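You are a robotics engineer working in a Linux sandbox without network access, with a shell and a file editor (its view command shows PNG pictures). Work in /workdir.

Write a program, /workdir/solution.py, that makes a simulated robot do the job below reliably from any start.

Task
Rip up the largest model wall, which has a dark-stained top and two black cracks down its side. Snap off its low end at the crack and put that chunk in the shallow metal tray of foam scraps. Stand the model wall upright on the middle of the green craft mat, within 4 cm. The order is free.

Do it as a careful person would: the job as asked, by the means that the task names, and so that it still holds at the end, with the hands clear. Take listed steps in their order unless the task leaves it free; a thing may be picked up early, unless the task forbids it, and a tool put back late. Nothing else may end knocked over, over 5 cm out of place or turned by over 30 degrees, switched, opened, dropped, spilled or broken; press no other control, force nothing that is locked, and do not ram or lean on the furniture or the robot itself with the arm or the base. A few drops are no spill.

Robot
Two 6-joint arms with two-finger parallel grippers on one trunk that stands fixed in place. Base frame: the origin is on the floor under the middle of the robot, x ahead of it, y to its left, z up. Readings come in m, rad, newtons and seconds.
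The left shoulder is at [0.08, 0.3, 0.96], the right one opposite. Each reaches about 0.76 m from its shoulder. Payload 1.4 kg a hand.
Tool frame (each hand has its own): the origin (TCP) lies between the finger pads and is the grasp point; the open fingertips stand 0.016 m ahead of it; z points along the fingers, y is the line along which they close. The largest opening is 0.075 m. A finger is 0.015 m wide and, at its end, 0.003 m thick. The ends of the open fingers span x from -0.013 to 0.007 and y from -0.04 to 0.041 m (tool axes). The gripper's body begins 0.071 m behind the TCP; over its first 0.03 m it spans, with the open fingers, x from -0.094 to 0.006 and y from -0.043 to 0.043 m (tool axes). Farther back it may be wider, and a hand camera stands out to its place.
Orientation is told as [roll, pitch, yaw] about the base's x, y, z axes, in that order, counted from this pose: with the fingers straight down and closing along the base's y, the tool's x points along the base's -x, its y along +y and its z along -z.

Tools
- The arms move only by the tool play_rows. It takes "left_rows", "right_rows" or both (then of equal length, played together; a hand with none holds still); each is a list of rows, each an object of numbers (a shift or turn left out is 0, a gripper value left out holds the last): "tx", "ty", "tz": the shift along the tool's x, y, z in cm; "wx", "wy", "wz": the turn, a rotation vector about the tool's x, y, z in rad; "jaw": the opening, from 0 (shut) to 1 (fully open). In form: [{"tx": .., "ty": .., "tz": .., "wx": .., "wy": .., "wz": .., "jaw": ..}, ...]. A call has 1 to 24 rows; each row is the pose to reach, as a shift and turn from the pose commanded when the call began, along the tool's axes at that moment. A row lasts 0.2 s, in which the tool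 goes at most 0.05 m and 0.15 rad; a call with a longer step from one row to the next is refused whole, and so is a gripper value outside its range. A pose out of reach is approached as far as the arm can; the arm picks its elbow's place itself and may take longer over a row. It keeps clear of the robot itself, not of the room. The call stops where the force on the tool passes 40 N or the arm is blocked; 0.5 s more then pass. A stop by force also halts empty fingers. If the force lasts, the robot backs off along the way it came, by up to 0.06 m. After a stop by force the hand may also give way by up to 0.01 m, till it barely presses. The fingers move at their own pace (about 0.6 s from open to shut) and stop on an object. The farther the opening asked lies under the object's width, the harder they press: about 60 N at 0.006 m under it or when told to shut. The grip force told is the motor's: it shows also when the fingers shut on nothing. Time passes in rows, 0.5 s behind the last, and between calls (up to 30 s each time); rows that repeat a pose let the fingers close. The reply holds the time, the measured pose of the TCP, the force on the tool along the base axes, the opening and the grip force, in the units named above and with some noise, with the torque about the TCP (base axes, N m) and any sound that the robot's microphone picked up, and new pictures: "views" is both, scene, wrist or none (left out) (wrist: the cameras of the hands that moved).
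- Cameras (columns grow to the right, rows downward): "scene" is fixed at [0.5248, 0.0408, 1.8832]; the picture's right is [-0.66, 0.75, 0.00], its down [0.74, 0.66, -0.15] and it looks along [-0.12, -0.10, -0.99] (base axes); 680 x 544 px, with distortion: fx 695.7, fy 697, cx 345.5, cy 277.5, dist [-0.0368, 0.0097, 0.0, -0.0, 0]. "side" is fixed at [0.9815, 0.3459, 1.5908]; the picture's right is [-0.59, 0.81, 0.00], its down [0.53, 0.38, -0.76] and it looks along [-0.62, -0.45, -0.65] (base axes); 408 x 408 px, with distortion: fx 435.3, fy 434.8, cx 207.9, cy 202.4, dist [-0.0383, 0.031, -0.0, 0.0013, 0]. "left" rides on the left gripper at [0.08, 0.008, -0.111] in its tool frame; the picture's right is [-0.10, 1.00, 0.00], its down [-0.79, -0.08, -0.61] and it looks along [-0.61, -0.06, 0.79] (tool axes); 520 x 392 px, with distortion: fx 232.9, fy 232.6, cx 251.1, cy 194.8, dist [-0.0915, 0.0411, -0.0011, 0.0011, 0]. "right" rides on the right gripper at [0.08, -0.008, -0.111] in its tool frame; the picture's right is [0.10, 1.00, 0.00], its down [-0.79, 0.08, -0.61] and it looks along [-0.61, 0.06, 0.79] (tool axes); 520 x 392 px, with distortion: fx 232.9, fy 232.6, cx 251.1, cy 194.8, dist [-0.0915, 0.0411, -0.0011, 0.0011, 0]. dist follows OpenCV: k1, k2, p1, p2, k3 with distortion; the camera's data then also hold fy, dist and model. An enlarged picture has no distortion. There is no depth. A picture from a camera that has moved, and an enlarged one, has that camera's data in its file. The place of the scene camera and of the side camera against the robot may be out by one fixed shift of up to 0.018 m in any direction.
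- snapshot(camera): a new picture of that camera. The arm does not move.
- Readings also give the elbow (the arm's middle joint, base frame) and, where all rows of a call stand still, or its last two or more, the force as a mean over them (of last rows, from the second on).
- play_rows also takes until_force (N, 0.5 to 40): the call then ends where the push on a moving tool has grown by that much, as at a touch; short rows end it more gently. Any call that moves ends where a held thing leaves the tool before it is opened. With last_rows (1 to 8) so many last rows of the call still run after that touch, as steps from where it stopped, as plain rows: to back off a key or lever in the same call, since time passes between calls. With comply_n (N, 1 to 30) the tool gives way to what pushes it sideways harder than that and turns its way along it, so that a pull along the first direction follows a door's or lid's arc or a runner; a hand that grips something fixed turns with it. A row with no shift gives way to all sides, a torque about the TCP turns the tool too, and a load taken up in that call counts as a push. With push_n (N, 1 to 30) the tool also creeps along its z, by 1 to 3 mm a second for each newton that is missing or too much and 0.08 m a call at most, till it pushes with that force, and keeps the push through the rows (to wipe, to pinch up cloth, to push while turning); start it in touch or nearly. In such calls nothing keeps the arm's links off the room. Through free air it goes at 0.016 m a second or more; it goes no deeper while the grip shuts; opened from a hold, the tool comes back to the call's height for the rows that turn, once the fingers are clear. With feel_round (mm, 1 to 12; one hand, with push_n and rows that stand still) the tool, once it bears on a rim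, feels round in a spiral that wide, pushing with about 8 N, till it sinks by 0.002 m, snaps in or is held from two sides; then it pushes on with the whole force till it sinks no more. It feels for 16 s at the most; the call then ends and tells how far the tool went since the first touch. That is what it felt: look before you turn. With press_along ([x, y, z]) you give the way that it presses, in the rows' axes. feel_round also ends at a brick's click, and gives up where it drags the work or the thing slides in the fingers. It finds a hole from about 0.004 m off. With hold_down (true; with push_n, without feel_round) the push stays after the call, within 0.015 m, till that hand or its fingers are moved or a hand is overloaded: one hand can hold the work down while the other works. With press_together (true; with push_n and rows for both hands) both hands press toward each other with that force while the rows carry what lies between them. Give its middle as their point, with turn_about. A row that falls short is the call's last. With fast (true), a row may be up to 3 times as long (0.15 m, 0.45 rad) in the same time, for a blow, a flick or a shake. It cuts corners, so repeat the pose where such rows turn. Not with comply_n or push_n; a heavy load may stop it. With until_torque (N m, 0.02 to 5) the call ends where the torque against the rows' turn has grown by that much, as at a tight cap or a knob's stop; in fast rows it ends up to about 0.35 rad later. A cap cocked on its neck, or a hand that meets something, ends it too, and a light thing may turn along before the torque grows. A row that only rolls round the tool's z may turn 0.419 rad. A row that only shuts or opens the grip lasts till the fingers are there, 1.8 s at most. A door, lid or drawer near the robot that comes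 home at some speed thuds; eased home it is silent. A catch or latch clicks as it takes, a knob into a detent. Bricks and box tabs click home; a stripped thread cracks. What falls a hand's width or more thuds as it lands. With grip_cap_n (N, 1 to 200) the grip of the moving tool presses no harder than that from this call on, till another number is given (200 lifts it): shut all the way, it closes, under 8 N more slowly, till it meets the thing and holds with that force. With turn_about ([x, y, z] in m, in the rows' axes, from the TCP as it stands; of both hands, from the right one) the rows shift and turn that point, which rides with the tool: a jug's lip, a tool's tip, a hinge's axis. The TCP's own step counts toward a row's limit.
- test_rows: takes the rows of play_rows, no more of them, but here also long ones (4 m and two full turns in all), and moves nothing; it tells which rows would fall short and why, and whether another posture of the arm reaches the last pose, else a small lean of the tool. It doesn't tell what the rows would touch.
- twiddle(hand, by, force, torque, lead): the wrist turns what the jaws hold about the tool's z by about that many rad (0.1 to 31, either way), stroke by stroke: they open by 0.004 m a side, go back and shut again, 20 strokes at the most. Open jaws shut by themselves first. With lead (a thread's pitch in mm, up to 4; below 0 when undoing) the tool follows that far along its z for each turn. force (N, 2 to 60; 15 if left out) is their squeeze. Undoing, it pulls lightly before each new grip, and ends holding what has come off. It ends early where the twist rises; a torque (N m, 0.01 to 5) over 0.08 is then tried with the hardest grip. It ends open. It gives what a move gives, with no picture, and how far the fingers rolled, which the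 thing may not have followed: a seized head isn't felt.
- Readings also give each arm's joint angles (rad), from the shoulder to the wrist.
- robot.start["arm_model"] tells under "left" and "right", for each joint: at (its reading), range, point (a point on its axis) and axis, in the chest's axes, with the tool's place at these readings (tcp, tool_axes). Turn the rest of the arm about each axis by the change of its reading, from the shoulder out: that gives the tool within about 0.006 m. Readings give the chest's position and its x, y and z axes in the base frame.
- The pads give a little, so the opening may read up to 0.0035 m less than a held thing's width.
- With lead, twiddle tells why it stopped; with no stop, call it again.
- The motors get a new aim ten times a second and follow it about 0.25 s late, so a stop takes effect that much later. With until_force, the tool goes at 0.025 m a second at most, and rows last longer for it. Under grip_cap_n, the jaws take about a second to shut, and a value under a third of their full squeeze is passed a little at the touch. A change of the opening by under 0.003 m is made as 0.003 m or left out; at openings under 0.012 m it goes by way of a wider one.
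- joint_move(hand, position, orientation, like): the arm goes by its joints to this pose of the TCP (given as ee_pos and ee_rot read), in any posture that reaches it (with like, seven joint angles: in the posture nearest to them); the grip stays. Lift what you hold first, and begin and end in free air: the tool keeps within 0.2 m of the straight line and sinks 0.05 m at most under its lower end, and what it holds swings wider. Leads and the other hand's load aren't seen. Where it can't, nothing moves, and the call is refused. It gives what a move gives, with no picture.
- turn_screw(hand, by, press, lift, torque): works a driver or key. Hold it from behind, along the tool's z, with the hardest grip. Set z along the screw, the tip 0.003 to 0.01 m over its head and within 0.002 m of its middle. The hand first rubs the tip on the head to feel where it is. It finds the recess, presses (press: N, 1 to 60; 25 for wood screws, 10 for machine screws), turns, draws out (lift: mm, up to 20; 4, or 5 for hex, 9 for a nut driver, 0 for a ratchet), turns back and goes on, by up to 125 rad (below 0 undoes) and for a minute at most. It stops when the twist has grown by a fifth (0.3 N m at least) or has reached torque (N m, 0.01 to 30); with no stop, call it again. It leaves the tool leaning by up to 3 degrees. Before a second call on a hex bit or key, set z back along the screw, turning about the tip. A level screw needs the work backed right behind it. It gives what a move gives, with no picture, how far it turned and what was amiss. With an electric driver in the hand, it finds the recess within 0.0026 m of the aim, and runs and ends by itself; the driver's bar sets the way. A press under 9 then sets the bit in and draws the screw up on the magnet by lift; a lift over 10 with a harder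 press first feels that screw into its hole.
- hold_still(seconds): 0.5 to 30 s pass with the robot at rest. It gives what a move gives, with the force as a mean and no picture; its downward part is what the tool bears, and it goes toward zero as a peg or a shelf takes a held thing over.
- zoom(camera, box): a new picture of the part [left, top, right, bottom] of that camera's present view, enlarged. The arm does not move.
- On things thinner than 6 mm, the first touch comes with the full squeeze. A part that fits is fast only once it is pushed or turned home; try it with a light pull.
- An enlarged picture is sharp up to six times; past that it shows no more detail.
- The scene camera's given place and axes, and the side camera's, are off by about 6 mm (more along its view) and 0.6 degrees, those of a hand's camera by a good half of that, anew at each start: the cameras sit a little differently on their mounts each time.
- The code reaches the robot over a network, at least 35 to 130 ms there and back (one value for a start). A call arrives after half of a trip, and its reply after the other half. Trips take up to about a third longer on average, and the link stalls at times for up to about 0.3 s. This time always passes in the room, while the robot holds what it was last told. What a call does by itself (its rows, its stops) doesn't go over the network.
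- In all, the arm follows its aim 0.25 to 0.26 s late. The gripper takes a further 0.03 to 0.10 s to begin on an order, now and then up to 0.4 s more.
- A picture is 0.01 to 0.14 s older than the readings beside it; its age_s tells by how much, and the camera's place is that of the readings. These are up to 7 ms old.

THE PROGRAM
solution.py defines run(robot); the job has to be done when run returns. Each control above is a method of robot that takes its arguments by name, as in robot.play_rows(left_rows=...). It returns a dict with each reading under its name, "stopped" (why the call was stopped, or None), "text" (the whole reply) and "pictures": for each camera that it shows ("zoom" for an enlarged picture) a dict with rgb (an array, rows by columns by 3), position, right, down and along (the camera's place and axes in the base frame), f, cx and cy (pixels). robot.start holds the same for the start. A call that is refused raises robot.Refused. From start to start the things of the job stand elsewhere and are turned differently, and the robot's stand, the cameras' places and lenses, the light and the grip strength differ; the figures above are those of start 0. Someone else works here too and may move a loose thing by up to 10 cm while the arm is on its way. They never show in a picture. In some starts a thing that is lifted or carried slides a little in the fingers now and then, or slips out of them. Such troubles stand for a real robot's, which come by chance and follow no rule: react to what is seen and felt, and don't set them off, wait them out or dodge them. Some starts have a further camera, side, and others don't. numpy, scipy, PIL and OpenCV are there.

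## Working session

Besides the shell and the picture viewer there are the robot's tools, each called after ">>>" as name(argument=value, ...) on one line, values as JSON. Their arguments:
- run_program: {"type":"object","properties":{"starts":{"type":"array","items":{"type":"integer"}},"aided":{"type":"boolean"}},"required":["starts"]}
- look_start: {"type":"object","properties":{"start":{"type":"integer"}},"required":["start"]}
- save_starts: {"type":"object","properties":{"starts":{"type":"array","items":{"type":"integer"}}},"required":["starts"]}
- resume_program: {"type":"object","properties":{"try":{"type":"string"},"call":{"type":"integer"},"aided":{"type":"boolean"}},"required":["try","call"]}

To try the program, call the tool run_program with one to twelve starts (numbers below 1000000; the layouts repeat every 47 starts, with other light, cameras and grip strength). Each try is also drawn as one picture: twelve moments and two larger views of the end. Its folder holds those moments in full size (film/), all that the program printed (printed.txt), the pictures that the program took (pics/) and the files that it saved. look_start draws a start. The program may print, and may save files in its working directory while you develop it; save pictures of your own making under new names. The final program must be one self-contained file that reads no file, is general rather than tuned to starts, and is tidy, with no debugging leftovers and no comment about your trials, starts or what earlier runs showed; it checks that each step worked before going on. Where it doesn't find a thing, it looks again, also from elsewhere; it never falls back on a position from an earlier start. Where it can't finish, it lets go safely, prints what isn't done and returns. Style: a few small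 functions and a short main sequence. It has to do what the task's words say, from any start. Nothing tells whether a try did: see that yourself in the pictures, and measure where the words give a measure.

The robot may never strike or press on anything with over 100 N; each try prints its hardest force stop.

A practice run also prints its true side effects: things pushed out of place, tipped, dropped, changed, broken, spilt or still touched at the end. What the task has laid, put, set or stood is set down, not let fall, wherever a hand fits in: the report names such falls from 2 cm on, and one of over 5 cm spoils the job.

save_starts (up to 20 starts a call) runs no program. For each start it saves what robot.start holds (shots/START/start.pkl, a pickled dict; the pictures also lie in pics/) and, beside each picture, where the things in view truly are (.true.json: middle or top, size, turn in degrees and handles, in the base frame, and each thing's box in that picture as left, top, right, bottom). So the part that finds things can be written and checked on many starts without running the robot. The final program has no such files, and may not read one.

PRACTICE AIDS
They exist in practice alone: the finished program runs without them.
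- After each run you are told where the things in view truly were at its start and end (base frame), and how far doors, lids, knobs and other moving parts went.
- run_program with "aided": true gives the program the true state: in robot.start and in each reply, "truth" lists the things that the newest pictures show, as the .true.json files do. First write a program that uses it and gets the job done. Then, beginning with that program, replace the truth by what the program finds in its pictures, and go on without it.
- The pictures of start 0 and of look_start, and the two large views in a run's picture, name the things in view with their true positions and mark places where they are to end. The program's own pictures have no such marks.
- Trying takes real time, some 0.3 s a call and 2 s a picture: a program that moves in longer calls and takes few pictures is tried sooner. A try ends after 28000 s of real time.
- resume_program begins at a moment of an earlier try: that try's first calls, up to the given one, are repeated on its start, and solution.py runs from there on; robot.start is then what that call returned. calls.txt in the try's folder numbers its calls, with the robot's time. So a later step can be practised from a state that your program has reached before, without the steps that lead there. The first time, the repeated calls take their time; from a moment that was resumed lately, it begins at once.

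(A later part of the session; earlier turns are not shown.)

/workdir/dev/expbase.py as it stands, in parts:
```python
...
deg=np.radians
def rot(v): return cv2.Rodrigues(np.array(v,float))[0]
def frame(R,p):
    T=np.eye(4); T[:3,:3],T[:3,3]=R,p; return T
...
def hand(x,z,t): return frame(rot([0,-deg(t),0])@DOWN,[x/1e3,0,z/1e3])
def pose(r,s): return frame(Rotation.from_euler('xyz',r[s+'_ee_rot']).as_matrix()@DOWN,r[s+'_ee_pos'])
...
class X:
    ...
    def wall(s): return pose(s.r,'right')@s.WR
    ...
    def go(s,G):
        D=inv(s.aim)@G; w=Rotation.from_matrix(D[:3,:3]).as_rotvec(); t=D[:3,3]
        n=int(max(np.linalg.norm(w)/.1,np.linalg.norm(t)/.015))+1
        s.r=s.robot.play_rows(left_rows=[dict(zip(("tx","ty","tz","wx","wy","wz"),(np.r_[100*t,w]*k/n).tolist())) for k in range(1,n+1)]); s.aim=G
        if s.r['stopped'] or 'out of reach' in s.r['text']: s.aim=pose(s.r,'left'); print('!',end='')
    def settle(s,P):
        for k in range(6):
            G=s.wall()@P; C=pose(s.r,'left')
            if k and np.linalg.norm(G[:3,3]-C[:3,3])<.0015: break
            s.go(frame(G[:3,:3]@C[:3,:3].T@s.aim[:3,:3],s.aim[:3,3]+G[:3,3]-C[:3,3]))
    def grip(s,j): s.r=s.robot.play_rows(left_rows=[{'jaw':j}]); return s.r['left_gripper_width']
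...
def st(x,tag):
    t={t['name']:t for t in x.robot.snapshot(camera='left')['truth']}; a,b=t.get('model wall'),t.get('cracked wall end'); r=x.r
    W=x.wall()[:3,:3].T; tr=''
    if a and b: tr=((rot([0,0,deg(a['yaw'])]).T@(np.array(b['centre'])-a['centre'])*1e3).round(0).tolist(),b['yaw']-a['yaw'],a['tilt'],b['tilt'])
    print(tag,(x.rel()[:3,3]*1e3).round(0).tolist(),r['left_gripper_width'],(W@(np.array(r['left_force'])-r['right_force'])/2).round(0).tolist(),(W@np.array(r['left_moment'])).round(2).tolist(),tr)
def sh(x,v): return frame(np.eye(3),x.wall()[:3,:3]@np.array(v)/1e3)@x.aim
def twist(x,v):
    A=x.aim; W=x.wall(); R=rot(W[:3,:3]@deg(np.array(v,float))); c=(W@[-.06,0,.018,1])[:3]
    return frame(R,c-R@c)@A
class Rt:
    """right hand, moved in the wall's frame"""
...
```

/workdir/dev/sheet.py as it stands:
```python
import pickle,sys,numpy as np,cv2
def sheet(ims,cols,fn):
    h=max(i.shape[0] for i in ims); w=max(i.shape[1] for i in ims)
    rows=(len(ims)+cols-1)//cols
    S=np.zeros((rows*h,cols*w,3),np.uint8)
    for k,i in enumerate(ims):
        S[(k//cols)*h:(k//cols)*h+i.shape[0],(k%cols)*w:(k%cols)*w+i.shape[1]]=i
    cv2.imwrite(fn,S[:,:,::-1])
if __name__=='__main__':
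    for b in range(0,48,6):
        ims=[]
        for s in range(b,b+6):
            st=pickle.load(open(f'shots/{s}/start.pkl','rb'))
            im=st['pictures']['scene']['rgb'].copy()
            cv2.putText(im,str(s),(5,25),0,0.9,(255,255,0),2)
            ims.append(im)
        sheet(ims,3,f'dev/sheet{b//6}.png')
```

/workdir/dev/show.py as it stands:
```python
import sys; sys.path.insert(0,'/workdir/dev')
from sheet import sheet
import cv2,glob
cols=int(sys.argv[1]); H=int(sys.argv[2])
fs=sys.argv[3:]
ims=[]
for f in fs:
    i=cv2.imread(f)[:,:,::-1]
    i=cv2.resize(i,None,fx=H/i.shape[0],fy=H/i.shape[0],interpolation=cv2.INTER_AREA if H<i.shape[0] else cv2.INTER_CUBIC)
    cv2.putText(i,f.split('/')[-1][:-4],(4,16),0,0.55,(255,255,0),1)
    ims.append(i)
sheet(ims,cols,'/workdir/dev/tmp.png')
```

>>> resume_program(try="011_start7", call=77, aided=true)

```text
start 7: the program ran to its end; ended at 119 s after 35 calls; force stops 0; side effects: wall is still touched; picture: runs/028_start7/film.png
truly, at the start (base frame, m): cracked wall end middle [0.607, -0.113, 0.88], turned -168.0 degrees; scrap tray middle [0.585, 0.242, 0.871], turned 6.0 degrees; model wall middle [0.544, -0.125, 0.895], turned -168.0 degrees; middle of the craft mat top [0.662, -0.154, 0.863], turned 90.0 degrees; dryer heat switch middle [0.581, -0.324, 0.902], slid to 0.01 (shut 0.0, open 0.02); red paint brush middle [0.459, -0.132, 0.867], turned 91.0 degrees; black paint bottle middle [0.5, 0.35, 0.909], turned 65.0 degrees; lid middle [0.5, 0.35, 0.953], turned 65.0 degrees; white paint bottle middle [0.508, 0.408, 0.909], turned 77.0 degrees; lid middle [0.508, 0.408, 0.953], turned 77.0 degrees; foam offcut middle [0.549, 0.248, 0.869], turned -84.0 degrees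; grey paint bottle middle [0.5, 0.466, 0.909], turned 89.0 degrees; hair dryer middle [0.637, -0.369, 0.9], turned 6.0 degrees; lid middle [0.5, 0.466, 0.953], turned 89.0 degrees; foam offcut middle [0.557, 0.219, 0.869], turned -84.0 degrees; umber paint bottle middle [0.508, 0.524, 0.909], turned 101.0 degrees
truly, at the end (base frame, m): cracked wall end middle [0.489, 0.019, 0.891], turned -86.0 degrees; scrap tray middle [0.585, 0.242, 0.871], turned 6.0 degrees; model wall middle [0.494, -0.044, 0.912], turned -86.0 degrees; middle of the craft mat top [0.662, -0.153, 0.863], turned 90.0 degrees; long palette middle [0.543, 0.084, 0.864], turned 90.0 degrees; foam offcut middle [0.48, 0.132, 0.861], turned 140.0 degrees; red paint brush middle [0.459, -0.131, 0.867], turned 91.0 degrees; square palette middle [0.598, 0.012, 0.864], turned 90.0 degrees; foam offcut middle [0.557, 0.219, 0.869], turned -84.0 degrees; rinse tin middle [0.678, 0.065, 0.901], turned 90.0 degrees; foam offcut middle [0.549, 0.248, 0.869], turned -84.0 degrees; craft mat middle [0.662, -0.153, 0.861], turned 90.0 degrees; foam offcut middle [0.626, 0.235, 0.869], turned -84.0 degrees; dryer heat switch middle [0.581, -0.324, 0.902], slid to 0.01 (shut 0.0, open 0.02); black paint bottle middle [0.5, 0.35, 0.909], turned 65.0 degrees; lid middle [0.5, 0.35, 0.953], turned 65.0 degrees
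truly, parts that move: dryer heat switch slides from 0 (shut) to 20 (open) mm: 10 at the start, 10 to 10 on the way, 10 at the end
air [-62, -1, -24] 0.0 8 8 0.873 0.872 [-10.3, -3.4, -3.9] lag 3
down [-62, -1, -21] 0.0 7 8 0.862 0.863 [6.6, 0.9, 4.5] lag -4
press [-62, -1, -20] 0.0 6 6 0.863 0.863 [6.8, -0.3, 6.5] lag -9
press [-63, -1, -19] 0.0 5 5 0.863 0.863 [5.0, -0.4, 6.6] lag -16
 drag [-62, -1, -19] 0.0 5 5 0.863 0.863 [-9.0, -3.5, 3.4] lag -18
press [-63, 1, -17] -1.0 4 4 0.863 0.863 [1.6, -1.2, 6.4] lag -22
press [-64, -1, -15] 0.0 3 3 0.863 0.864 [5.7, -1.4, 9.6] lag -27
 drag [-63, 0, -16] -1.0 2 3 0.863 0.863 [-9.6, -5.1, 6.0] lag -28
press [-65, 0, -14] 0.0 3 3 0.863 0.864 [4.3, -0.4, 11.0] lag -31
press [-65, 0, -14] 0.0 3 3 0.863 0.864 [4.6, -0.7, 11.9] lag -39
press [-65, 1, -14] 0.0 3 4 0.863 0.864 [3.7, -1.7, 15.4] lag -46
 drag [-64, -1, -14] 0.0 0 0 0.863 0.864 [-11.0, -5.2, 12.0] lag -45
air [-63, -1, -21] 0.0 6 6 0.874 0.874 [-7.7, -3.7, -3.3] lag 3
```

```bash
cd /workdir && cat dev/expbase.py > solution.py && cat >> solution.py <<'EOF'

def tr(robot,cam,tag,r0):
    r=robot.snapshot(camera=cam); t={t['name']:t for t in r['truth']}; a,b=t.get('model wall'),t.get('cracked wall end')
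    print(tag,(rot([0,0,deg(a['yaw'])]).T@(np.array(b['centre'])-a['centre'])*1e3).round().astype(int).tolist(),a['yaw'],b['yaw']-a['yaw'],a['tilt'],b['tilt'],a['foot_top_z'][0],b['foot_top_z'][0],r0['left_force'],r0['left_gripper_width']); return a
def run(robot):
    r=robot.start; a=tr(robot,'left','now',r); W=rot([0,0,deg(a['yaw'])])
    def mv(v,w=(0,0,0)):
        R=pose(r,'left')[:3,:3].T@W; d=np.r_[R@np.array(v)/10,R@deg(np.array(w,float))]
        return robot.play_rows(left_rows=[dict(zip(('tx','ty','tz','wx','wy','wz'),(d*k/3).tolist())) for k in (1,2,3)])
    r=robot.play_rows(left_rows=[{'jaw':0}]); tr(robot,'left','grip',r); print(r['text'][-300:])
    for v,w in (([0,0,25],(0,-6,0)),([0,0,-25],(0,0,0)),([0,0,-15],(0,0,0)),([0,-20,0],(0,0,0)),([0,30,0],(0,0,0)),([0,0,40],(0,0,0))):
        r=mv(v,w); tr(robot,'left',str(v),r)
EOF
```

```text
(no output)
```

>>> resume_program(try="024_start0", call=20, aided=true)

```text
start 0: the program ran to its end; ended at 39 s after 15 calls; force stops 0; side effects: wall is still touched; picture: runs/029_start0/film.png
truly, at the start (base frame, m): cracked wall end middle [0.461, -0.107, 0.881], turned -20.0 degrees; scrap tray middle [0.518, 0.143, 0.871], turned 83.0 degrees; model wall middle [0.521, -0.131, 0.896], turned -20.0 degrees; middle of the craft mat top [0.612, -0.254, 0.863], turned 90.0 degrees; red paint brush middle [0.409, -0.232, 0.867], turned 91.0 degrees; black paint bottle middle [0.45, 0.25, 0.909], turned 65.0 degrees; white paint bottle middle [0.458, 0.308, 0.909], turned 77.0 degrees; grey paint bottle middle [0.45, 0.366, 0.909], turned 89.0 degrees; lid middle [0.45, 0.25, 0.953], turned 65.0 degrees; lid middle [0.458, 0.308, 0.953], turned 77.0 degrees; lid middle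 [0.45, 0.366, 0.953], turned 89.0 degrees; umber paint bottle middle [0.458, 0.424, 0.909], turned 101.0 degrees; lid middle [0.458, 0.424, 0.953], turned 101.0 degrees; ochre paint bottle middle [0.45, 0.482, 0.909], turned 113.0 degrees; lid middle [0.45, 0.482, 0.953], turned 113.0 degrees; foam offcut middle [0.534, 0.181, 0.869], turned -7.0 degrees
truly, at the end (base frame, m): cracked wall end middle [0.46, -0.106, 0.88], turned -22.0 degrees; scrap tray middle [0.518, 0.143, 0.871], turned 83.0 degrees; model wall middle [0.521, -0.127, 0.898], turned -21.0 degrees; middle of the craft mat top [0.612, -0.254, 0.863], turned 90.0 degrees; square palette middle [0.548, -0.088, 0.864], turned 90.0 degrees; long palette middle [0.493, -0.016, 0.864], turned 90.0 degrees; rinse tin middle [0.628, -0.035, 0.901], turned 90.0 degrees; craft mat middle [0.612, -0.254, 0.861], turned 90.0 degrees; red paint brush middle [0.409, -0.232, 0.867], turned 91.0 degrees; blue mop brush middle [0.736, -0.21, 0.868], turned 94.0 degrees; foam offcut middle [0.504, 0.109, 0.869], turned -7.0 degrees; foam offcut middle [0.534, 0.111, 0.869], turned -7.0 degrees; awl middle [0.786, -0.089, 0.871], turned -99.0 degrees; dryer heat switch middle [0.531, -0.424, 0.902], slid to 0.01 (shut 0.0, open 0.02); dryer speed switch middle [0.537, -0.476, 0.91], slid to 0.0 (shut 0.0, open 0.02); foam offcut middle [0.534, 0.181, 0.869], turned -7.0 degrees
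truly, parts that move: dryer heat switch slides from 0 (shut) to 20 (open) mm: 10 at the start, 10 to 10 on the way, 10 at the end; dryer speed switch slides from 0 (shut) to 20 (open) mm: 0 at the start, 0 to 0 on the way, 0 at the end
now [-65, 2, -15] -20.0 0.0 4 4 0.863 0.863 [-1.2, 0.7, 0.5] 0.0749
grip [-64, 0, -16] -21.0 0.0 1 1 0.864 0.864 [-1.6, 2.1, -0.4] 0.036
ht_finger_force: 0.0
right_joint angles: [-0.276, -0.295, 0.0, 1.881, 1.138, 1.463, -0.246]
right_elbow: [0.0049, -0.2851, 1.2129]
left joints allow a turn about the tool's z of: [2.269, -1.745]
chest position: [0.0002, -0.0001, 0.9602]
chest axes: [[1.0, 0.0, 0.0], [0.0, 1.0, 0.0], [0.0, 0.0, 1.0]]
[0, 0, 25] [-64, -2, -20] -21.0 0.0 4 4 0.865 0.864 [9.6, -9.9, -0.9] 0.036
[0, 0, -25] [-65, 0, -17] -21.0 0.0 2 0 0.863 0.863 [2.1, -2.6, 2.9] 0.036
[0, 0, -15] [-67, 0, -17] -21.0 0.0 2 0 0.863 0.863 [2.5, -3.3, 5.0] 0.036
[0, -20, 0] [-71, 9, -18] -20.0 -1.0 3 0 0.863 0.863 [-5.0, 8.8, 1.8] 0.036
[0, 30, 0] [-72, 8, -19] -22.0 1.0 4 0 0.863 0.863 [3.4, -7.2, 2.1] 0.036
[0, 0, 40] [-64, -2, -18] -21.0 -1.0 3 0 0.863 0.863 [1.1, -0.4, -2.8] 0.036
```

```bash
cd /workdir && python3 dev/show.py 1 400 runs/023_start11/z_78.png runs/023_start11/z_86.png runs/021_start7/z_86.png
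```

```text
(no output)
```

View /workdir/dev/tmp.png

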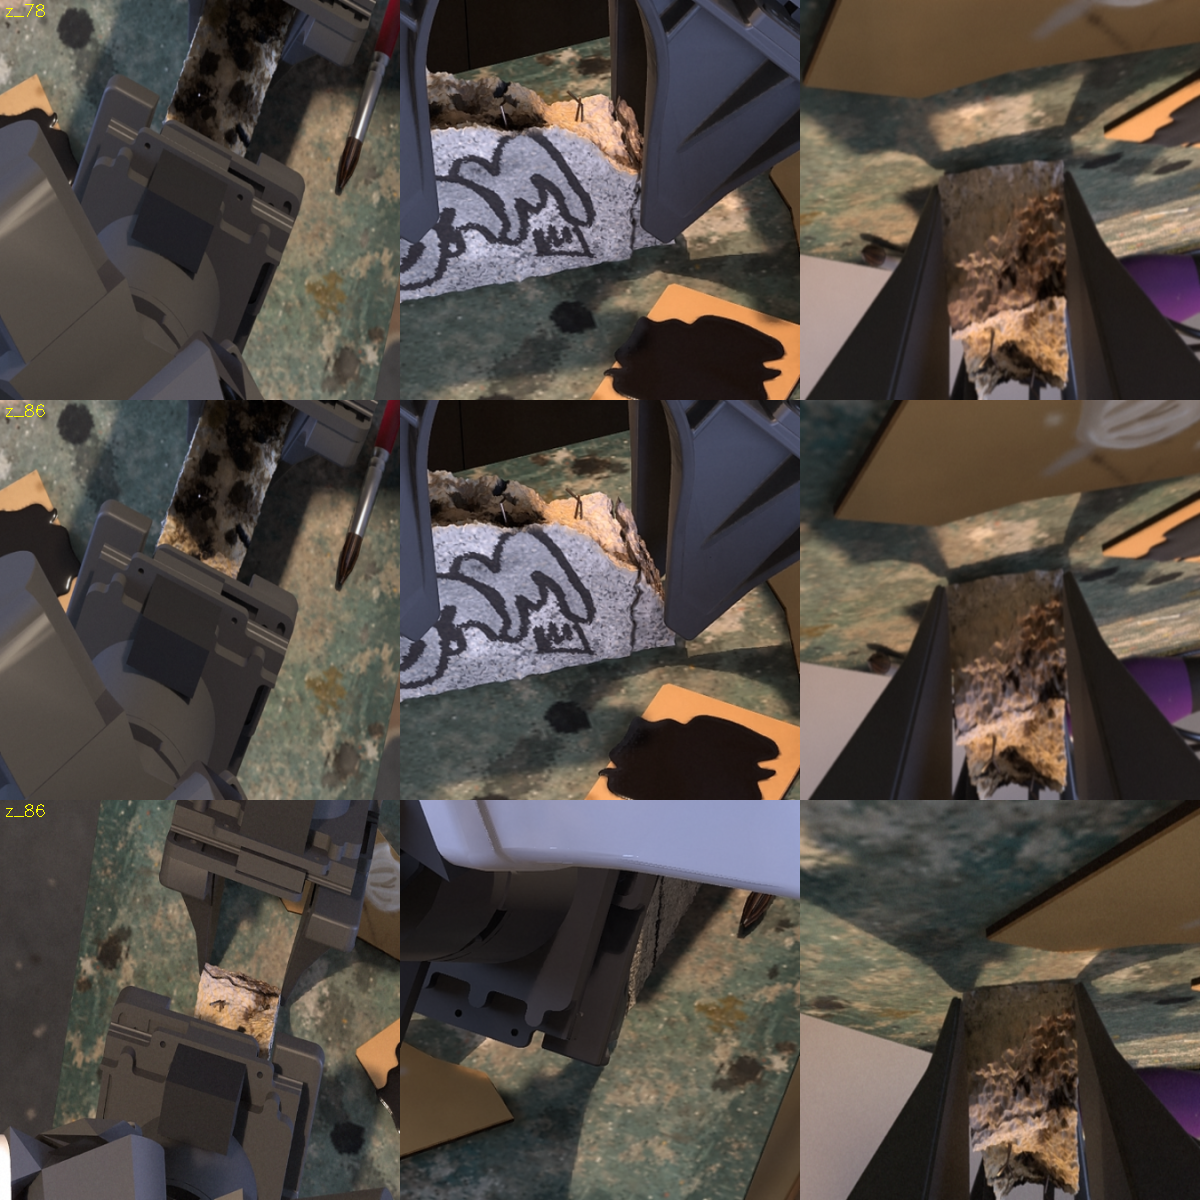

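```bash
cd /workdir && cat dev/expbase.py > solution.py && cat >> solution.py <<'EOF'

def run(robot):
    x=X(robot,hand(-80,21,45)); x.grip(.7)
    r=Rt(x); x.settle(hand(-100,30,45)); r.mv((0,0,25)); x.settle(hand(-84,21,45)); print(x.grip(0)); st(x,'pinched')
    x.r=robot.play_rows(right_rows=[{'jaw':1}]); r.mv((30,0,60)); r.tr('alone')
EOF
```

```text
(no output)
```

>>> resume_program(try="011_start7", call=77, aided=true)

```text
start 7: the program ran to its end; ended at 106 s after 17 calls; force stops 0; side effects: wall/end is still touched; picture: runs/030_start7/film.png
truly, at the start (base frame, m): cracked wall end middle [0.607, -0.113, 0.88], turned -168.0 degrees; scrap tray middle [0.585, 0.242, 0.871], turned 6.0 degrees; model wall middle [0.544, -0.125, 0.895], turned -168.0 degrees; middle of the craft mat top [0.662, -0.154, 0.863], turned 90.0 degrees; dryer heat switch middle [0.581, -0.324, 0.902], slid to 0.01 (shut 0.0, open 0.02); red paint brush middle [0.459, -0.132, 0.867], turned 91.0 degrees; black paint bottle middle [0.5, 0.35, 0.909], turned 65.0 degrees; lid middle [0.5, 0.35, 0.953], turned 65.0 degrees; white paint bottle middle [0.508, 0.408, 0.909], turned 77.0 degrees; lid middle [0.508, 0.408, 0.953], turned 77.0 degrees; foam offcut middle [0.549, 0.248, 0.869], turned -84.0 degrees; grey paint bottle middle [0.5, 0.466, 0.909], turned 89.0 degrees; hair dryer middle [0.637, -0.369, 0.9], turned 6.0 degrees; lid middle [0.5, 0.466, 0.953], turned 89.0 degrees; foam offcut middle [0.557, 0.219, 0.869], turned -84.0 degrees; umber paint bottle middle [0.508, 0.524, 0.909], turned 101.0 degrees
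truly, at the end (base frame, m): cracked wall end middle [0.498, 0.019, 0.899], turned -88.0 degrees; scrap tray middle [0.585, 0.242, 0.871], turned 6.0 degrees; model wall middle [0.5, -0.046, 0.914], turned -88.0 degrees; middle of the craft mat top [0.662, -0.154, 0.863], turned 90.0 degrees; long palette middle [0.543, 0.084, 0.864], turned 90.0 degrees; square palette middle [0.598, 0.012, 0.864], turned 90.0 degrees; red paint brush middle [0.459, -0.132, 0.867], turned 91.0 degrees; rinse tin middle [0.678, 0.065, 0.901], turned 90.0 degrees; foam offcut middle [0.557, 0.219, 0.869], turned -84.0 degrees; craft mat middle [0.662, -0.154, 0.861], turned 90.0 degrees; foam offcut middle [0.549, 0.248, 0.869], turned -84.0 degrees; foam offcut middle [0.626, 0.235, 0.869], turned -84.0 degrees; dryer heat switch middle [0.581, -0.324, 0.902], slid to 0.01 (shut 0.0, open 0.02); blue mop brush middle [0.786, -0.11, 0.868], turned 94.0 degrees; black paint bottle middle [0.5, 0.35, 0.909], turned 65.0 degrees; lid middle [0.5, 0.35, 0.953], turned 65.0 degrees
truly, parts that move: dryer heat switch slides from 0 (shut) to 20 (open) mm: 10 at the start, 10 to 10 on the way, 10 at the end
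0.0364
pinched [-85.0, -2.0, 19.0] 0.0364 [-1.0, 2.0, 1.0] [-0.03, -0.04, 0.06] ([-65.0, 1.0, -16.0], -1.0, 0, 0)
alone [-65, 0, -16] 0.0 0 0 0.882 0.882 [-4.5, -0.8, -2.2] lag 3
```

```bash
cd /workdir && cat dev/expbase.py > solution.py && cat >> solution.py <<'EOF'

def tr(robot,cam,tag,r0):
    r=robot.snapshot(camera=cam); t={t['name']:t for t in r['truth']}; a,b=t.get('model wall'),t.get('cracked wall end')
    print(tag,(rot([0,0,deg(a['yaw'])]).T@(np.array(b['centre'])-a['centre'])*1e3).round().astype(int).tolist(),a['yaw'],b['yaw']-a['yaw'],a['tilt'],b['tilt'],a['foot_top_z'][0],b['foot_top_z'][0],r0['left_force'],r0['left_gripper_width']); return a
def run(robot):
    r=robot.start; a=tr(robot,'left','now',r); W=rot([0,0,deg(a['yaw'])])
    def mv(v,w=(0,0,0)):
        R=pose(r,'left')[:3,:3].T@W; d=np.r_[R@np.array(v)/10,R@deg(np.array(w,float))]
        return robot.play_rows(left_rows=[dict(zip(('tx','ty','tz','wx','wy','wz'),(d*k/3).tolist())) for k in (1,2,3)])
    r=robot.play_rows(left_rows=[{'jaw':0}],grip_cap_n=5); tr(robot,'left','grip',r)
    r=robot.play_rows(left_rows=[{'jaw':0}]*3,grip_cap_n=200); tr(robot,'left','grip',r); print(r['left_finger_force'])
    for v,w in (([0,0,25],(0,-6,0)),([0,0,-25],(0,0,0)),([0,0,-15],(0,0,0)),([0,-20,0],(0,0,0)),([0,30,0],(0,0,0)),([0,0,60],(0,0,0))):
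        r=mv(v,w); tr(robot,'left',str(v),r)
EOF
```

```text
(no output)
```

>>> resume_program(try="024_start0", call=20, aided=true)

```text
start 0: the program ran to its end; ended at 43 s after 17 calls; force stops 0; side effects: wall is still touched; picture: runs/031_start0/film.png
truly, at the start (base frame, m): cracked wall end middle [0.461, -0.107, 0.881], turned -20.0 degrees; scrap tray middle [0.518, 0.143, 0.871], turned 83.0 degrees; model wall middle [0.521, -0.131, 0.896], turned -20.0 degrees; middle of the craft mat top [0.612, -0.254, 0.863], turned 90.0 degrees; red paint brush middle [0.409, -0.232, 0.867], turned 91.0 degrees; black paint bottle middle [0.45, 0.25, 0.909], turned 65.0 degrees; white paint bottle middle [0.458, 0.308, 0.909], turned 77.0 degrees; grey paint bottle middle [0.45, 0.366, 0.909], turned 89.0 degrees; lid middle [0.45, 0.25, 0.953], turned 65.0 degrees; lid middle [0.458, 0.308, 0.953], turned 77.0 degrees; lid middle [0.45, 0.366, 0.953], turned 89.0 degrees; umber paint bottle middle [0.458, 0.424, 0.909], turned 101.0 degrees; lid middle [0.458, 0.424, 0.953], turned 101.0 degrees; ochre paint bottle middle [0.45, 0.482, 0.909], turned 113.0 degrees; lid middle [0.45, 0.482, 0.953], turned 113.0 degrees; foam offcut middle [0.534, 0.181, 0.869], turned -7.0 degrees
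truly, at the end (base frame, m): cracked wall end middle [0.46, -0.107, 0.88], turned -22.0 degrees; scrap tray middle [0.518, 0.143, 0.871], turned 83.0 degrees; model wall middle [0.524, -0.128, 0.92], turned -21.0 degrees; middle of the craft mat top [0.612, -0.254, 0.863], turned 90.0 degrees; square palette middle [0.548, -0.088, 0.864], turned 90.0 degrees; long palette middle [0.493, -0.016, 0.864], turned 90.0 degrees; rinse tin middle [0.628, -0.035, 0.901], turned 90.0 degrees; craft mat middle [0.612, -0.254, 0.861], turned 90.0 degrees; red paint brush middle [0.409, -0.232, 0.867], turned 91.0 degrees; blue mop brush middle [0.736, -0.21, 0.868], turned 94.0 degrees; foam offcut middle [0.504, 0.109, 0.869], turned -7.0 degrees; foam offcut middle [0.534, 0.111, 0.869], turned -7.0 degrees; dryer heat switch middle [0.531, -0.424, 0.902], slid to 0.01 (shut 0.0, open 0.02); awl middle [0.786, -0.089, 0.871], turned -99.0 degrees; dryer speed switch middle [0.537, -0.476, 0.91], slid to 0.0 (shut 0.0, open 0.02); foam offcut middle [0.534, 0.181, 0.869], turned -7.0 degrees
truly, parts that move: dryer heat switch slides from 0 (shut) to 20 (open) mm: 10 at the start, 10 to 10 on the way, 10 at the end; dryer speed switch slides from 0 (shut) to 20 (open) mm: 0 at the start, 0 to 0 on the way, 0 at the end
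now [-65, 2, -15] -20.0 0.0 4 4 0.863 0.863 [-1.2, 0.7, 0.5] 0.0749
grip [-64, 0, -16] -21.0 0.0 2 2 0.863 0.863 [-2.3, 2.8, -0.5] 0.0367
grip [-64, 0, -16] -21.0 0.0 2 2 0.863 0.863 [-2.8, 1.9, 0.3] 0.036
55.7
[0, 0, 25] [-63, 0, -20] -21.0 0.0 5 5 0.864 0.863 [3.9, -5.3, -0.6] 0.036
[0, 0, -25] [-65, 1, -18] -22.0 0.0 3 0 0.863 0.863 [2.0, -1.8, 3.9] 0.036
[0, 0, -15] [-68, 2, -17] -21.0 -1.0 2 0 0.863 0.863 [-0.7, -0.7, 4.6] 0.036
[0, -20, 0] [-73, 10, -18] -20.0 -2.0 3 0 0.863 0.863 [-5.1, 8.6, 3.3] 0.036
[0, 30, 0] [-72, 8, -19] -22.0 0.0 3 0 0.863 0.863 [4.0, -7.5, 3.2] 0.036
[0, 0, 60] [-67, -3, -40] -21.0 -1.0 3 0 0.885 0.863 [-2.0, 2.6, -4.1] 0.036
```

```bash
cd /workdir && tail -9 runs/025_start0/calls.txt; cat dev/expbase.py > solution.py && cat >> solution.py <<'EOF'

def st2(x,tag):
    t={t['name']:t for t in x.robot.snapshot(camera='left')['truth']}; a,b=t.get('model wall'),t.get('cracked wall end'); r=x.r
    W=x.wall()[:3,:3].T
    d=(rot([0,0,deg(a['yaw'])]).T@(np.array(b['centre'])-a['centre'])*1e3).round().astype(int).tolist()
    print(tag,r['left_gripper_width'],(W@np.array(r['left_force'])).round().astype(int).tolist(),(W@np.array(r['right_force'])).round().astype(int).tolist(),(W@np.array(r['left_moment'])).round(2).tolist(),d,b['yaw']-a['yaw'],a['tilt'],b['tilt'])
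    return d[0]<-68 or r['left_gripper_width']<.03
def run(robot):
    x=X(robot,hand(-83,25,45)); x.grip(.7)
    x.settle(hand(-79,23,45)); x.grip(0); st2(x,'pinch'); A=x.aim
    for k in range(8):
        x.go(sh(x,(-14,0,0)))
        if st2(x,'pull'): return
        m=(x.r['left_moment'][2]-x.r['right_moment'][2])/2
        if abs(m)>.25: x.go(twist(x,(0,0,m*8)))
EOF
```

```text
90 78.7 s snapshot
91 78.9 s snapshot
92 80.4 s play_rows
93 80.5 s snapshot
94 81.5 s play_rows
95 81.6 s snapshot
96 81.8 s snapshot
97 83.9 s play_rows
98 84.0 s snapshot
```

>>> resume_program(try="025_start0", call=91, aided=true)

```text
start 0: the program ran to its end; ended at 94 s after 26 calls; force stops 0; side effects: wall is still touched; wall/end is still touched; picture: runs/032_start0/film.png
truly, at the start (base frame, m): cracked wall end middle [0.461, -0.107, 0.881], turned -20.0 degrees; scrap tray middle [0.518, 0.143, 0.871], turned 83.0 degrees; model wall middle [0.521, -0.131, 0.896], turned -20.0 degrees; middle of the craft mat top [0.612, -0.254, 0.863], turned 90.0 degrees; red paint brush middle [0.409, -0.232, 0.867], turned 91.0 degrees; black paint bottle middle [0.45, 0.25, 0.909], turned 65.0 degrees; white paint bottle middle [0.458, 0.308, 0.909], turned 77.0 degrees; grey paint bottle middle [0.45, 0.366, 0.909], turned 89.0 degrees; lid middle [0.45, 0.25, 0.953], turned 65.0 degrees; lid middle [0.458, 0.308, 0.953], turned 77.0 degrees; lid middle [0.45, 0.366, 0.953], turned 89.0 degrees; umber paint bottle middle [0.458, 0.424, 0.909], turned 101.0 degrees; lid middle [0.458, 0.424, 0.953], turned 101.0 degrees; ochre paint bottle middle [0.45, 0.482, 0.909], turned 113.0 degrees; lid middle [0.45, 0.482, 0.953], turned 113.0 degrees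; foam offcut middle [0.534, 0.181, 0.869], turned -7.0 degrees
truly, at the end (base frame, m): cracked wall end middle [0.441, -0.032, 0.906], turned -81.0 degrees; scrap tray middle [0.518, 0.143, 0.871], turned 83.0 degrees; model wall middle [0.449, -0.098, 0.914], turned -81.0 degrees; middle of the craft mat top [0.612, -0.254, 0.863], turned 90.0 degrees; long palette middle [0.493, -0.016, 0.864], turned 90.0 degrees; foam offcut middle [0.43, 0.032, 0.861], turned 140.0 degrees; square palette middle [0.548, -0.089, 0.864], turned 90.0 degrees; red paint brush middle [0.409, -0.232, 0.867], turned 91.0 degrees; foam offcut middle [0.504, 0.109, 0.869], turned -7.0 degrees; foam offcut middle [0.534, 0.111, 0.869], turned -7.0 degrees; rinse tin middle [0.628, -0.035, 0.901], turned 90.0 degrees; craft mat middle [0.612, -0.254, 0.861], turned 90.0 degrees; foam offcut middle [0.534, 0.181, 0.869], turned -7.0 degrees; black paint bottle middle [0.45, 0.25, 0.909], turned 65.0 degrees; lid middle [0.45, 0.25, 0.953], turned 65.0 degrees; blue mop brush middle [0.736, -0.21, 0.868], turned 94.0 degrees
truly, parts that move: dryer heat switch slides from 0 (shut) to 20 (open) mm: 10 at the start, 10 to 10 on the way, 10 at the end; dryer speed switch slides from 0 (shut) to 20 (open) mm: 0 at the start, 0 to 0 on the way, 0 at the end
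pinch 0.0357 [-3, -5, 0] [1, -1, 0] [-0.09, -0.14, -0.03] [-64, 1, -15] 0.0 6 6
pull 0.0357 [7, 7, 1] [2, 1, 2] [-0.36, 0.48, 0.14] [-64, 1, -15] -1.0 6 7
pull 0.036 [8, 6, -1] [-2, -1, 2] [-0.04, 0.19, 0.36] [-64, 1, -16] 0.0 7 7
pull 0.036 [11, 6, -1] [-5, -1, 1] [-0.17, 0.52, 0.18] [-64, 2, -16] 0.0 7 7
pull 0.036 [10, 5, 0] [-7, -1, 2] [-0.22, 0.44, 0.31] [-65, 3, -14] 0.0 7 7
pull 0.036 [13, 4, 0] [-7, -1, 0] [-0.24, 0.48, 0.2] [-65, 2, -13] 0.0 8 8
pull 0.036 [13, 2, -1] [-9, -1, 0] [-0.18, 0.38, 0.23] [-65, 2, -12] 0.0 8 8
pull 0.036 [16, 5, -1] [-10, -2, 0] [-0.27, 0.32, 0.19] [-66, 2, -10] 0.0 9 9
pull 0.036 [17, 3, 1] [-12, -1, -1] [-0.33, 0.25, 0.31] [-66, 3, -8] -1.0 10 10
```

```bash
cd /workdir && cat dev/expbase.py > solution.py && cat >> solution.py <<'EOF'

def run(robot):
    x=X(robot,hand(-83,25,45)); x.grip(.7); x.settle(hand(-115,45,45))
    r=Rt(x); r.mv((0,0,25)); r.mv(w=(-6,-6,0)); r.tr('air')
    for k in range(4):
        r.mv((0,0,-10)); r.tr('press')
    r.mv((0,25,0)); r.tr(' drag'); r.mv((0,-25,0))
    r.mv((0,0,50)); r.mv(w=(0,-6,0)); r.tr('air')
    d=pose(x.r,'right')[:3,:3].T@[0,0,-4.5]
    x.r=robot.play_rows(right_rows=[dict(zip(('tx','ty','tz'),(d*k/2).tolist())) for k in (1,2)]); r.aim=frame(np.eye(3),[0,0,-.045])@r.aim; r.tr('quick')
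    r.mv((0,25,0)); r.tr(' drag'); r.mv((0,-25,0)); r.mv((0,0,50)); r.tr('air')
EOF
```

```text
(no output)
```

>>> resume_program(try="025_start0", call=91, aided=true)

```text
start 0: the program ran to its end; ended at 106 s after 30 calls; force stops 0; side effects: wall is still touched; picture: runs/033_start0/film.png
truly, at the start (base frame, m): cracked wall end middle [0.461, -0.107, 0.881], turned -20.0 degrees; scrap tray middle [0.518, 0.143, 0.871], turned 83.0 degrees; model wall middle [0.521, -0.131, 0.896], turned -20.0 degrees; middle of the craft mat top [0.612, -0.254, 0.863], turned 90.0 degrees; red paint brush middle [0.409, -0.232, 0.867], turned 91.0 degrees; black paint bottle middle [0.45, 0.25, 0.909], turned 65.0 degrees; white paint bottle middle [0.458, 0.308, 0.909], turned 77.0 degrees; grey paint bottle middle [0.45, 0.366, 0.909], turned 89.0 degrees; lid middle [0.45, 0.25, 0.953], turned 65.0 degrees; lid middle [0.458, 0.308, 0.953], turned 77.0 degrees; lid middle [0.45, 0.366, 0.953], turned 89.0 degrees; umber paint bottle middle [0.458, 0.424, 0.909], turned 101.0 degrees; lid middle [0.458, 0.424, 0.953], turned 101.0 degrees; ochre paint bottle middle [0.45, 0.482, 0.909], turned 113.0 degrees; lid middle [0.45, 0.482, 0.953], turned 113.0 degrees; foam offcut middle [0.534, 0.181, 0.869], turned -7.0 degrees
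truly, at the end (base frame, m): cracked wall end middle [0.456, -0.071, 0.899], turned -90.0 degrees; scrap tray middle [0.518, 0.143, 0.871], turned 83.0 degrees; model wall middle [0.458, -0.132, 0.924], turned -88.0 degrees; middle of the craft mat top [0.612, -0.253, 0.863], turned 90.0 degrees; long palette middle [0.493, -0.016, 0.864], turned 90.0 degrees; foam offcut middle [0.43, 0.032, 0.861], turned 140.0 degrees; red paint brush middle [0.409, -0.232, 0.867], turned 91.0 degrees; square palette middle [0.548, -0.088, 0.864], turned 90.0 degrees; foam offcut middle [0.504, 0.109, 0.869], turned -7.0 degrees; foam offcut middle [0.534, 0.111, 0.869], turned -7.0 degrees; rinse tin middle [0.628, -0.035, 0.901], turned 90.0 degrees; craft mat middle [0.612, -0.253, 0.861], turned 90.0 degrees; foam offcut middle [0.534, 0.181, 0.869], turned -7.0 degrees; dryer heat switch middle [0.531, -0.424, 0.902], slid to 0.01 (shut 0.0, open 0.02); blue mop brush middle [0.736, -0.21, 0.868], turned 94.0 degrees; black paint bottle middle [0.45, 0.25, 0.909], turned 65.0 degrees
truly, parts that move: dryer heat switch slides from 0 (shut) to 20 (open) mm: 10 at the start, 10 to 10 on the way, 10 at the end; dryer speed switch slides from 0 (shut) to 20 (open) mm: 0 at the start, 0 to 0 on the way, 0 at the end
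air [-62, -1, -22] 0.0 6 6 0.877 0.876 [-10.3, -0.8, -2.9] lag 5
press [-63, 0, -22] 0.0 6 6 0.872 0.871 [0.7, -1.6, 1.9] lag 0
press [-63, 0, -22] 0.0 6 6 0.864 0.863 [-3.5, 0.3, 2.3] lag -2
press [-64, 0, -19] 0.0 5 5 0.863 0.863 [2.5, -1.2, 6.0] lag -8
press [-63, -1, -17] 1.0 3 4 0.863 0.863 [1.0, -2.5, 9.1] lag -16
 drag [-64, -2, -17] 1.0 3 3 0.863 0.863 [-9.5, -1.7, 7.2] lag -14
air [-61, 0, -27] 1.0 12 12 0.876 0.875 [-0.4, -0.9, -1.4] lag 10
quick [-62, 0, -22] 2.0 8 8 0.863 0.863 [4.1, -5.5, 11.3] lag -15
 drag [-62, -2, -22] 0.0 8 9 0.862 0.863 [-11.3, -2.9, 5.4] lag -15
air [-61, 0, -25] -2.0 10 10 0.882 0.881 [-0.5, -1.3, -3.5] lag 11
```

```bash
cd /workdir; for r in 012_start7 013_start7 014_start7; do echo "== $r"; cut -c1-120 runs/$r/printed.txt | head -18; done; cat dev/expbase.py > solution.py && cat >> solution.py <<'EOF'

def st2(x,tag):
    t={t['name']:t for t in x.robot.snapshot(camera='left')['truth']}; a,b=t.get('model wall'),t.get('cracked wall end'); r=x.r
    W=x.wall()[:3,:3].T
    d=(rot([0,0,deg(a['yaw'])]).T@(np.array(b['centre'])-a['centre'])*1e3).round().astype(int).tolist()
    print(tag,r['left_gripper_width'],(W@np.array(r['left_force'])).round().astype(int).tolist(),(W@np.array(r['right_force'])).round().astype(int).tolist(),(W@np.array(r['left_moment'])).round(2).tolist(),(W@np.array(r['right_moment'])).round(2).tolist(),d,b['yaw']-a['yaw'],a['tilt'],b['tilt'])
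    return d[0]<-68 or r['left_gripper_width']<.03 or abs(a['tilt']-b['tilt'])>2
def run(robot):
    x=X(robot,hand(-83,25,45)); x.grip(.7)
    x.settle(hand(-100,35,45)); r=Rt(x); r.mv((0,0,35))
    x.settle(hand(-79,23,45)); x.grip(0); st2(x,'pinch'); A=x.aim
    for name,f,n in (('pitch+',lambda:twist(x,(0,6,0)),3),('pitch-',lambda:twist(x,(0,-6,0)),3),('up',lambda:sh(x,(0,0,20)),4),('down',lambda:sh(x,(0,0,-20)),3)):
        for k in range(n):
            x.go(f())
            if st2(x,name): return
        x.go(A); x.go(twist(x,(0,0,5)))
        if st2(x,' probe'): return
        x.go(A)
EOF
```

```text
== 012_start7
pitch+ 0.5 F [-2. -2. -0.] M [ 0.27 -0.36 -0.02] op 0.0364 yaw 0.0 tilt 1 1 d 65.5 
pitch+ 1.0 F [-4. -4.  0.] M [ 0.22 -0.74 -0.14] op 0.0364 yaw -1.0 tilt 6 6 d 66.5 
pitch- 0.5 F [1. 6. 1.] M [0.31 0.63 0.23] op 0.0364 yaw -1.0 tilt 1 1 d 66.7 
pitch- 1.0 F [1. 2. 3.] M [0.28 2.59 0.18] op 0.036 yaw 0.0 tilt 1 1 d 65.7 
roll+ 0.5 F [0. 4. 1.] M [-0.61 -0.22  0.2 ] op 0.0364 yaw 0.0 tilt 3 3 d 65.8 
roll+ 1.0 F [0. 7. 1.] M [-1.56  0.22  0.16] op 0.0364 yaw 0.0 tilt 6 7 d 66.0 
roll- 0.5 F [-1. -9. -0.] M [1.32 0.13 0.14] op 0.0364 yaw 0.0 tilt 3 4 d 66.6 
roll- 1.0 F [ 0. -6.  0.] M [1.75 0.34 0.05] op 0.0367 yaw 0.0 tilt 5 7 d 65.8 
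yaw- 0.5 F [ 2. -4. -1.] M [-0.14  0.08  1.15] op 0.0364 yaw -1.0 tilt 2 2 d 65.8 
yaw- 1.0 F [ 3. -1. -0.] M [-0.23  0.23  1.92] op 0.0371 yaw -2.0 tilt 3 3 d 65.9 
up 0.5 F [-2. -5. -3.] M [ 0.43 -0.07 -0.47] op 0.0364 yaw 0.0 tilt 2 1 d 66.5 
up 1.0 F [-2. -4. -4.] M [ 0.49  0.01 -0.45] op 0.0364 yaw 0.0 tilt 4 4 d 65.8 
side 0.5 F [-4. -8. -0.] M [ 0.75 -0.1  -0.55] op 0.0364 yaw 1.0 tilt 2 1 d 65.7 
side 1.0 F [ -3. -11.  -0.] M [ 1.18 -0.21 -0.64] op 0.0364 yaw 0.0 tilt 3 1 d 66.0 
pull 0.5 F [6. 4. 1.] M [0.19 0.47 0.4 ] op 0.0364 yaw 0.0 tilt 1 2 d 66.0 
pull 1.0 F [11.  7.  1.] M [0.16 0.5  1.01] op 0.0364 yaw -1.0 tilt 2 2 d 66.3 
== 013_start7
cmd 0 depth 0.1 0.0364 55.8
cmd -2 depth -0.6 0.0364 55.7
cmd -4 depth -2.8 0.0364 55.5
cmd -6 depth -3.6 0.0364 56.3
cmd -8 depth -5.9 0.0364 55.6
cmd -10 depth -7.3 0.036 56.0
cmd -12 depth -9.3 0.0356 56.0
cmd -14 depth -12.6 0.0 42.8
cmd -14 depth -12.3 0.0 42.2
cmd -12.5 depth -11.4 0.0 41.7
cmd -11.0 depth -10.5 0.0 42.8
cmd -9.5 depth -10.5 0.0 38.6
cmd -8.0 depth -10.2 0.0 43.5
cmd -6.5 depth -7.3 0.0356 56.5
yaw 6 F [-3.  2.  1.] M [ 0.26  0.06 -0.91] op 0.0356 yaw 1.0 tilt 3 2 d 65.8 
yaw 12 F [-3.  5. -1.] M [ 0.43 -0.24 -1.65] op 0.036 yaw 1.0 tilt 4 4 d 65.9 
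STOP stopped in row 2 (left hand): the held thing left the tool; the comman
BROKE
== 014_start7
cmd [-6.5  0.   0. ] depth -5.5 0.0364 55.4
pitch+ 0.5 F [-3. -4. -1.] M [ 0.21 -0.4   0.07] op 0.0364 yaw -1.0 tilt 1 1 d 66.6 
pitch+ 1.0 F [-2. -2. -0.] M [ 0.31 -0.4  -0.09] op 0.0364 yaw 0.0 tilt 2 2 d 65.4 
pitch- 0.5 F [1. 5. 0.] M [0.26 0.56 0.24] op 0.0364 yaw 0.0 tilt 1 1 d 66.7 
pitch- 1.0 F [1. 4. 3.] M [0.12 1.41 0.04] op 0.0364 yaw 0.0 tilt 1 1 d 65.5 
roll+ 0.5 F [1. 5. 0.] M [-0.58 -0.13 -0.01] op 0.036 yaw 0.0 tilt 3 3 d 65.6 
roll+ 1.0 F [ 1.  7. -0.] M [-1.31  0.3   0.07] op 0.0364 yaw 0.0 tilt 6 7 d 65.8 
roll- 0.5 F [-2. -7. -0.] M [ 1.15 -0.09  0.12] op 0.036 yaw 0.0 tilt 3 4 d 66.1 
roll- 1.0 F [-1.  2.  1.] M [1.62 0.04 0.14] op 0.0364 yaw 0.0 tilt 4 6 d 66.2 
yaw- 0.5 F [ 0. -2. -2.] M [-0.1   0.01  0.83] op 0.0364 yaw -1.0 tilt 1 1 d 65.5 
yaw- 1.0 F [ 1. -4. -2.] M [-0.04  0.05  1.14] op 0.0364 yaw -1.0 tilt 2 2 d 65.5 
pull 0.5 F [6. 5. 0.] M [0.25 0.34 0.23] op 0.0364 yaw -1.0 tilt 3 2 d 66.4 
pull 1.0 F [12. -0.  1.] M [0.35 0.4  1.03] op 0.0364 yaw -1.0 tilt 5 5 d 65.7 
```

>>> resume_program(try="025_start0", call=91, aided=true)

```text
start 0: the program ran to its end; ended at 116 s after 52 calls; force stops 0; side effects: wall is still touched; wall/end is still touched; picture: runs/034_start0/film.png
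truly, at the start (base frame, m): cracked wall end middle [0.461, -0.107, 0.881], turned -20.0 degrees; scrap tray middle [0.518, 0.143, 0.871], turned 83.0 degrees; model wall middle [0.521, -0.131, 0.896], turned -20.0 degrees; middle of the craft mat top [0.612, -0.254, 0.863], turned 90.0 degrees; red paint brush middle [0.409, -0.232, 0.867], turned 91.0 degrees; black paint bottle middle [0.45, 0.25, 0.909], turned 65.0 degrees; white paint bottle middle [0.458, 0.308, 0.909], turned 77.0 degrees; grey paint bottle middle [0.45, 0.366, 0.909], turned 89.0 degrees; lid middle [0.45, 0.25, 0.953], turned 65.0 degrees; lid middle [0.458, 0.308, 0.953], turned 77.0 degrees; lid middle [0.45, 0.366, 0.953], turned 89.0 degrees; umber paint bottle middle [0.458, 0.424, 0.909], turned 101.0 degrees; lid middle [0.458, 0.424, 0.953], turned 101.0 degrees; ochre paint bottle middle [0.45, 0.482, 0.909], turned 113.0 degrees; lid middle [0.45, 0.482, 0.953], turned 113.0 degrees; foam offcut middle [0.534, 0.181, 0.869], turned -7.0 degrees
truly, at the end (base frame, m): cracked wall end middle [0.453, -0.085, 0.902], turned -88.0 degrees; scrap tray middle [0.518, 0.143, 0.871], turned 83.0 degrees; model wall middle [0.454, -0.148, 0.921], turned -88.0 degrees; middle of the craft mat top [0.612, -0.254, 0.863], turned 90.0 degrees; long palette middle [0.493, -0.016, 0.864], turned 90.0 degrees; red paint brush middle [0.409, -0.232, 0.867], turned 91.0 degrees; square palette middle [0.548, -0.089, 0.864], turned 90.0 degrees; rinse tin middle [0.628, -0.035, 0.901], turned 90.0 degrees; craft mat middle [0.612, -0.254, 0.861], turned 90.0 degrees; foam offcut middle [0.504, 0.109, 0.869], turned -7.0 degrees; foam offcut middle [0.534, 0.111, 0.869], turned -7.0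 degrees; dryer heat switch middle [0.531, -0.424, 0.902], slid to 0.01 (shut 0.0, open 0.02); foam offcut middle [0.534, 0.181, 0.869], turned -7.0 degrees; blue mop brush middle [0.736, -0.21, 0.868], turned 94.0 degrees; dryer speed switch middle [0.537, -0.476, 0.91], slid to 0.0 (shut 0.0, open 0.02); black paint bottle middle [0.45, 0.25, 0.909], turned 65.0 degrees
truly, parts that move: dryer heat switch slides from 0 (shut) to 20 (open) mm: 10 at the start, 10 to 10 on the way, 10 at the end; dryer speed switch slides from 0 (shut) to 20 (open) mm: 0 at the start, 0 to 0 on the way, 0 at the end
pinch 0.036 [-1, -1, 0] [0, -1, -2] [-0.08, -0.13, -0.02] [0.09, 0.17, 0.11] [-65, 1, -15] 0.0 5 5
pitch+ 0.036 [-9, -8, 0] [1, 0, -3] [0.1, -0.58, -0.28] [0.01, 0.49, 0.19] [-65, 2, -11] 0.0 7 7
pitch+ 0.036 [-12, -10, 0] [1, 2, -3] [0.22, -0.68, -0.26] [-0.12, 0.62, 0.24] [-66, 2, -6] 0.0 10 10
pitch+ 0.036 [-8, -6, 1] [3, 1, -3] [-0.02, -0.64, -0.22] [-0.05, 0.54, 0.19] [-66, 1, 0] 0.0 15 15
 probe 0.036 [4, 7, -1] [0, 1, -2] [0.01, 0.4, -0.68] [-0.01, -0.45, 0.57] [-64, 1, -16] 1.0 6 6
pitch- 0.036 [5, 6, 0] [-2, 0, -1] [0.01, 0.58, -0.04] [0.02, -0.6, 0.08] [-63, 0, -21] 0.0 8 8
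pitch- 0.036 [7, 7, -1] [-1, 0, -2] [-0.05, 0.58, -0.09] [0.06, -0.49, 0.15] [-62, 1, -23] 0.0 9 9
pitch- 0.0357 [4, 4, 4] [1, 0, -1] [0.2, 1.89, 0.08] [-0.12, -0.18, 0.26] [-62, 1, -23] 0.0 9 9
 probe 0.0357 [3, 9, -1] [2, 0, -2] [0.03, -0.17, -0.83] [-0.04, 0.21, 0.74] [-63, 2, -21] 0.0 8 8
up 0.0357 [-4, -5, -5] [1, 0, 0] [0.19, -0.25, -0.07] [-0.09, 0.32, 0.13] [-64, 1, -18] 0.0 6 5
up 0.0357 [1, 2, -6] [1, 0, 0] [0.26, -0.19, -0.08] [-0.29, 0.36, 0.13] [-64, 1, -17] 0.0 4 4
up 0.0357 [-5, -6, -10] [1, 0, 2] [0.47, -0.14, -0.24] [-0.33, 0.44, 0.21] [-65, 1, -14] 0.0 4 4
up 0.0357 [-3, -6, -10] [0, 0, 4] [0.56, 0.12, -0.2] [-0.49, 0.39, 0.19] [-65, 0, -12] 1.0 5 5
 probe 0.0357 [4, 8, -1] [2, -1, 1] [-0.01, 0.07, -0.74] [-0.05, -0.1, 0.63] [-63, 2, -21] 0.0 9 9
down 0.0357 [0, 0, 5] [1, 0, 0] [-0.07, 0.03, -0.05] [0.04, -0.03, 0.09] [-62, 1, -22] 0.0 10 10
down 0.0357 [-1, -1, 6] [1, 1, -1] [-0.15, -0.08, 0.07] [0.08, -0.14, -0.05] [-61, 2, -24] 0.0 11 11
down 0.0357 [-3, -4, 9] [1, 1, -4] [-0.18, -0.08, 0.04] [0.12, -0.29, -0.08] [-61, 2, -26] 0.0 13 13
 probe 0.0357 [0, 3, 0] [2, 1, -1] [0.09, -0.11, -0.71] [-0.04, 0.01, 0.65] [-62, 2, -20] 1.0 8 8
```

```bash
cd /workdir && cat >> dev/expbase.py <<'EOF'
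def st2(x,tag):
    t={t['name']:t for t in x.robot.snapshot(camera='left')['truth']}; a,b=t.get('model wall'),t.get('cracked wall end'); r=x.r
    W=x.wall()[:3,:3].T
    d=(rot([0,0,deg(a['yaw'])]).T@(np.array(b['centre'])-a['centre'])*1e3).round().astype(int).tolist()
    print(tag,r['left_gripper_width'],r['left_finger_force'],(W@np.array(r['right_force'])).round().astype(int).tolist(),(W@np.array(r['right_moment'])).round(2).tolist(),d,b['yaw']-a['yaw'],a['tilt'],b['tilt'])
    return d[0]<-68 or abs(a['tilt']-b['tilt'])>3 or abs(a['yaw']-b['yaw'])>3
EOF
cat dev/expbase.py > solution.py && cat >> solution.py <<'EOF'

def run(robot):
    x=X(robot,hand(-80,21,45)); x.grip(.7)
    x.settle(hand(-100,35,45)); r=Rt(x); r.mv((0,0,25))
    for cap in (4,9,18):
        x.settle(hand(-78.5,22,45)); x.r=robot.play_rows(left_rows=[{'jaw':0}],grip_cap_n=cap); st2(x,'pinch %d'%cap); A=x.aim
        for name,f,n in (('yaw',lambda:twist(x,(0,0,5)),2),('pull',lambda:sh(x,(-18,0,0)),3)):
            for k in range(n):
                x.go(f())
                if st2(x,' '+name): return
                if x.r['left_gripper_width']<.03: break
            if x.r['left_gripper_width']<.03: break
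            x.go(A)
        x.grip(.7)
EOF
```

```text
(no output)
```

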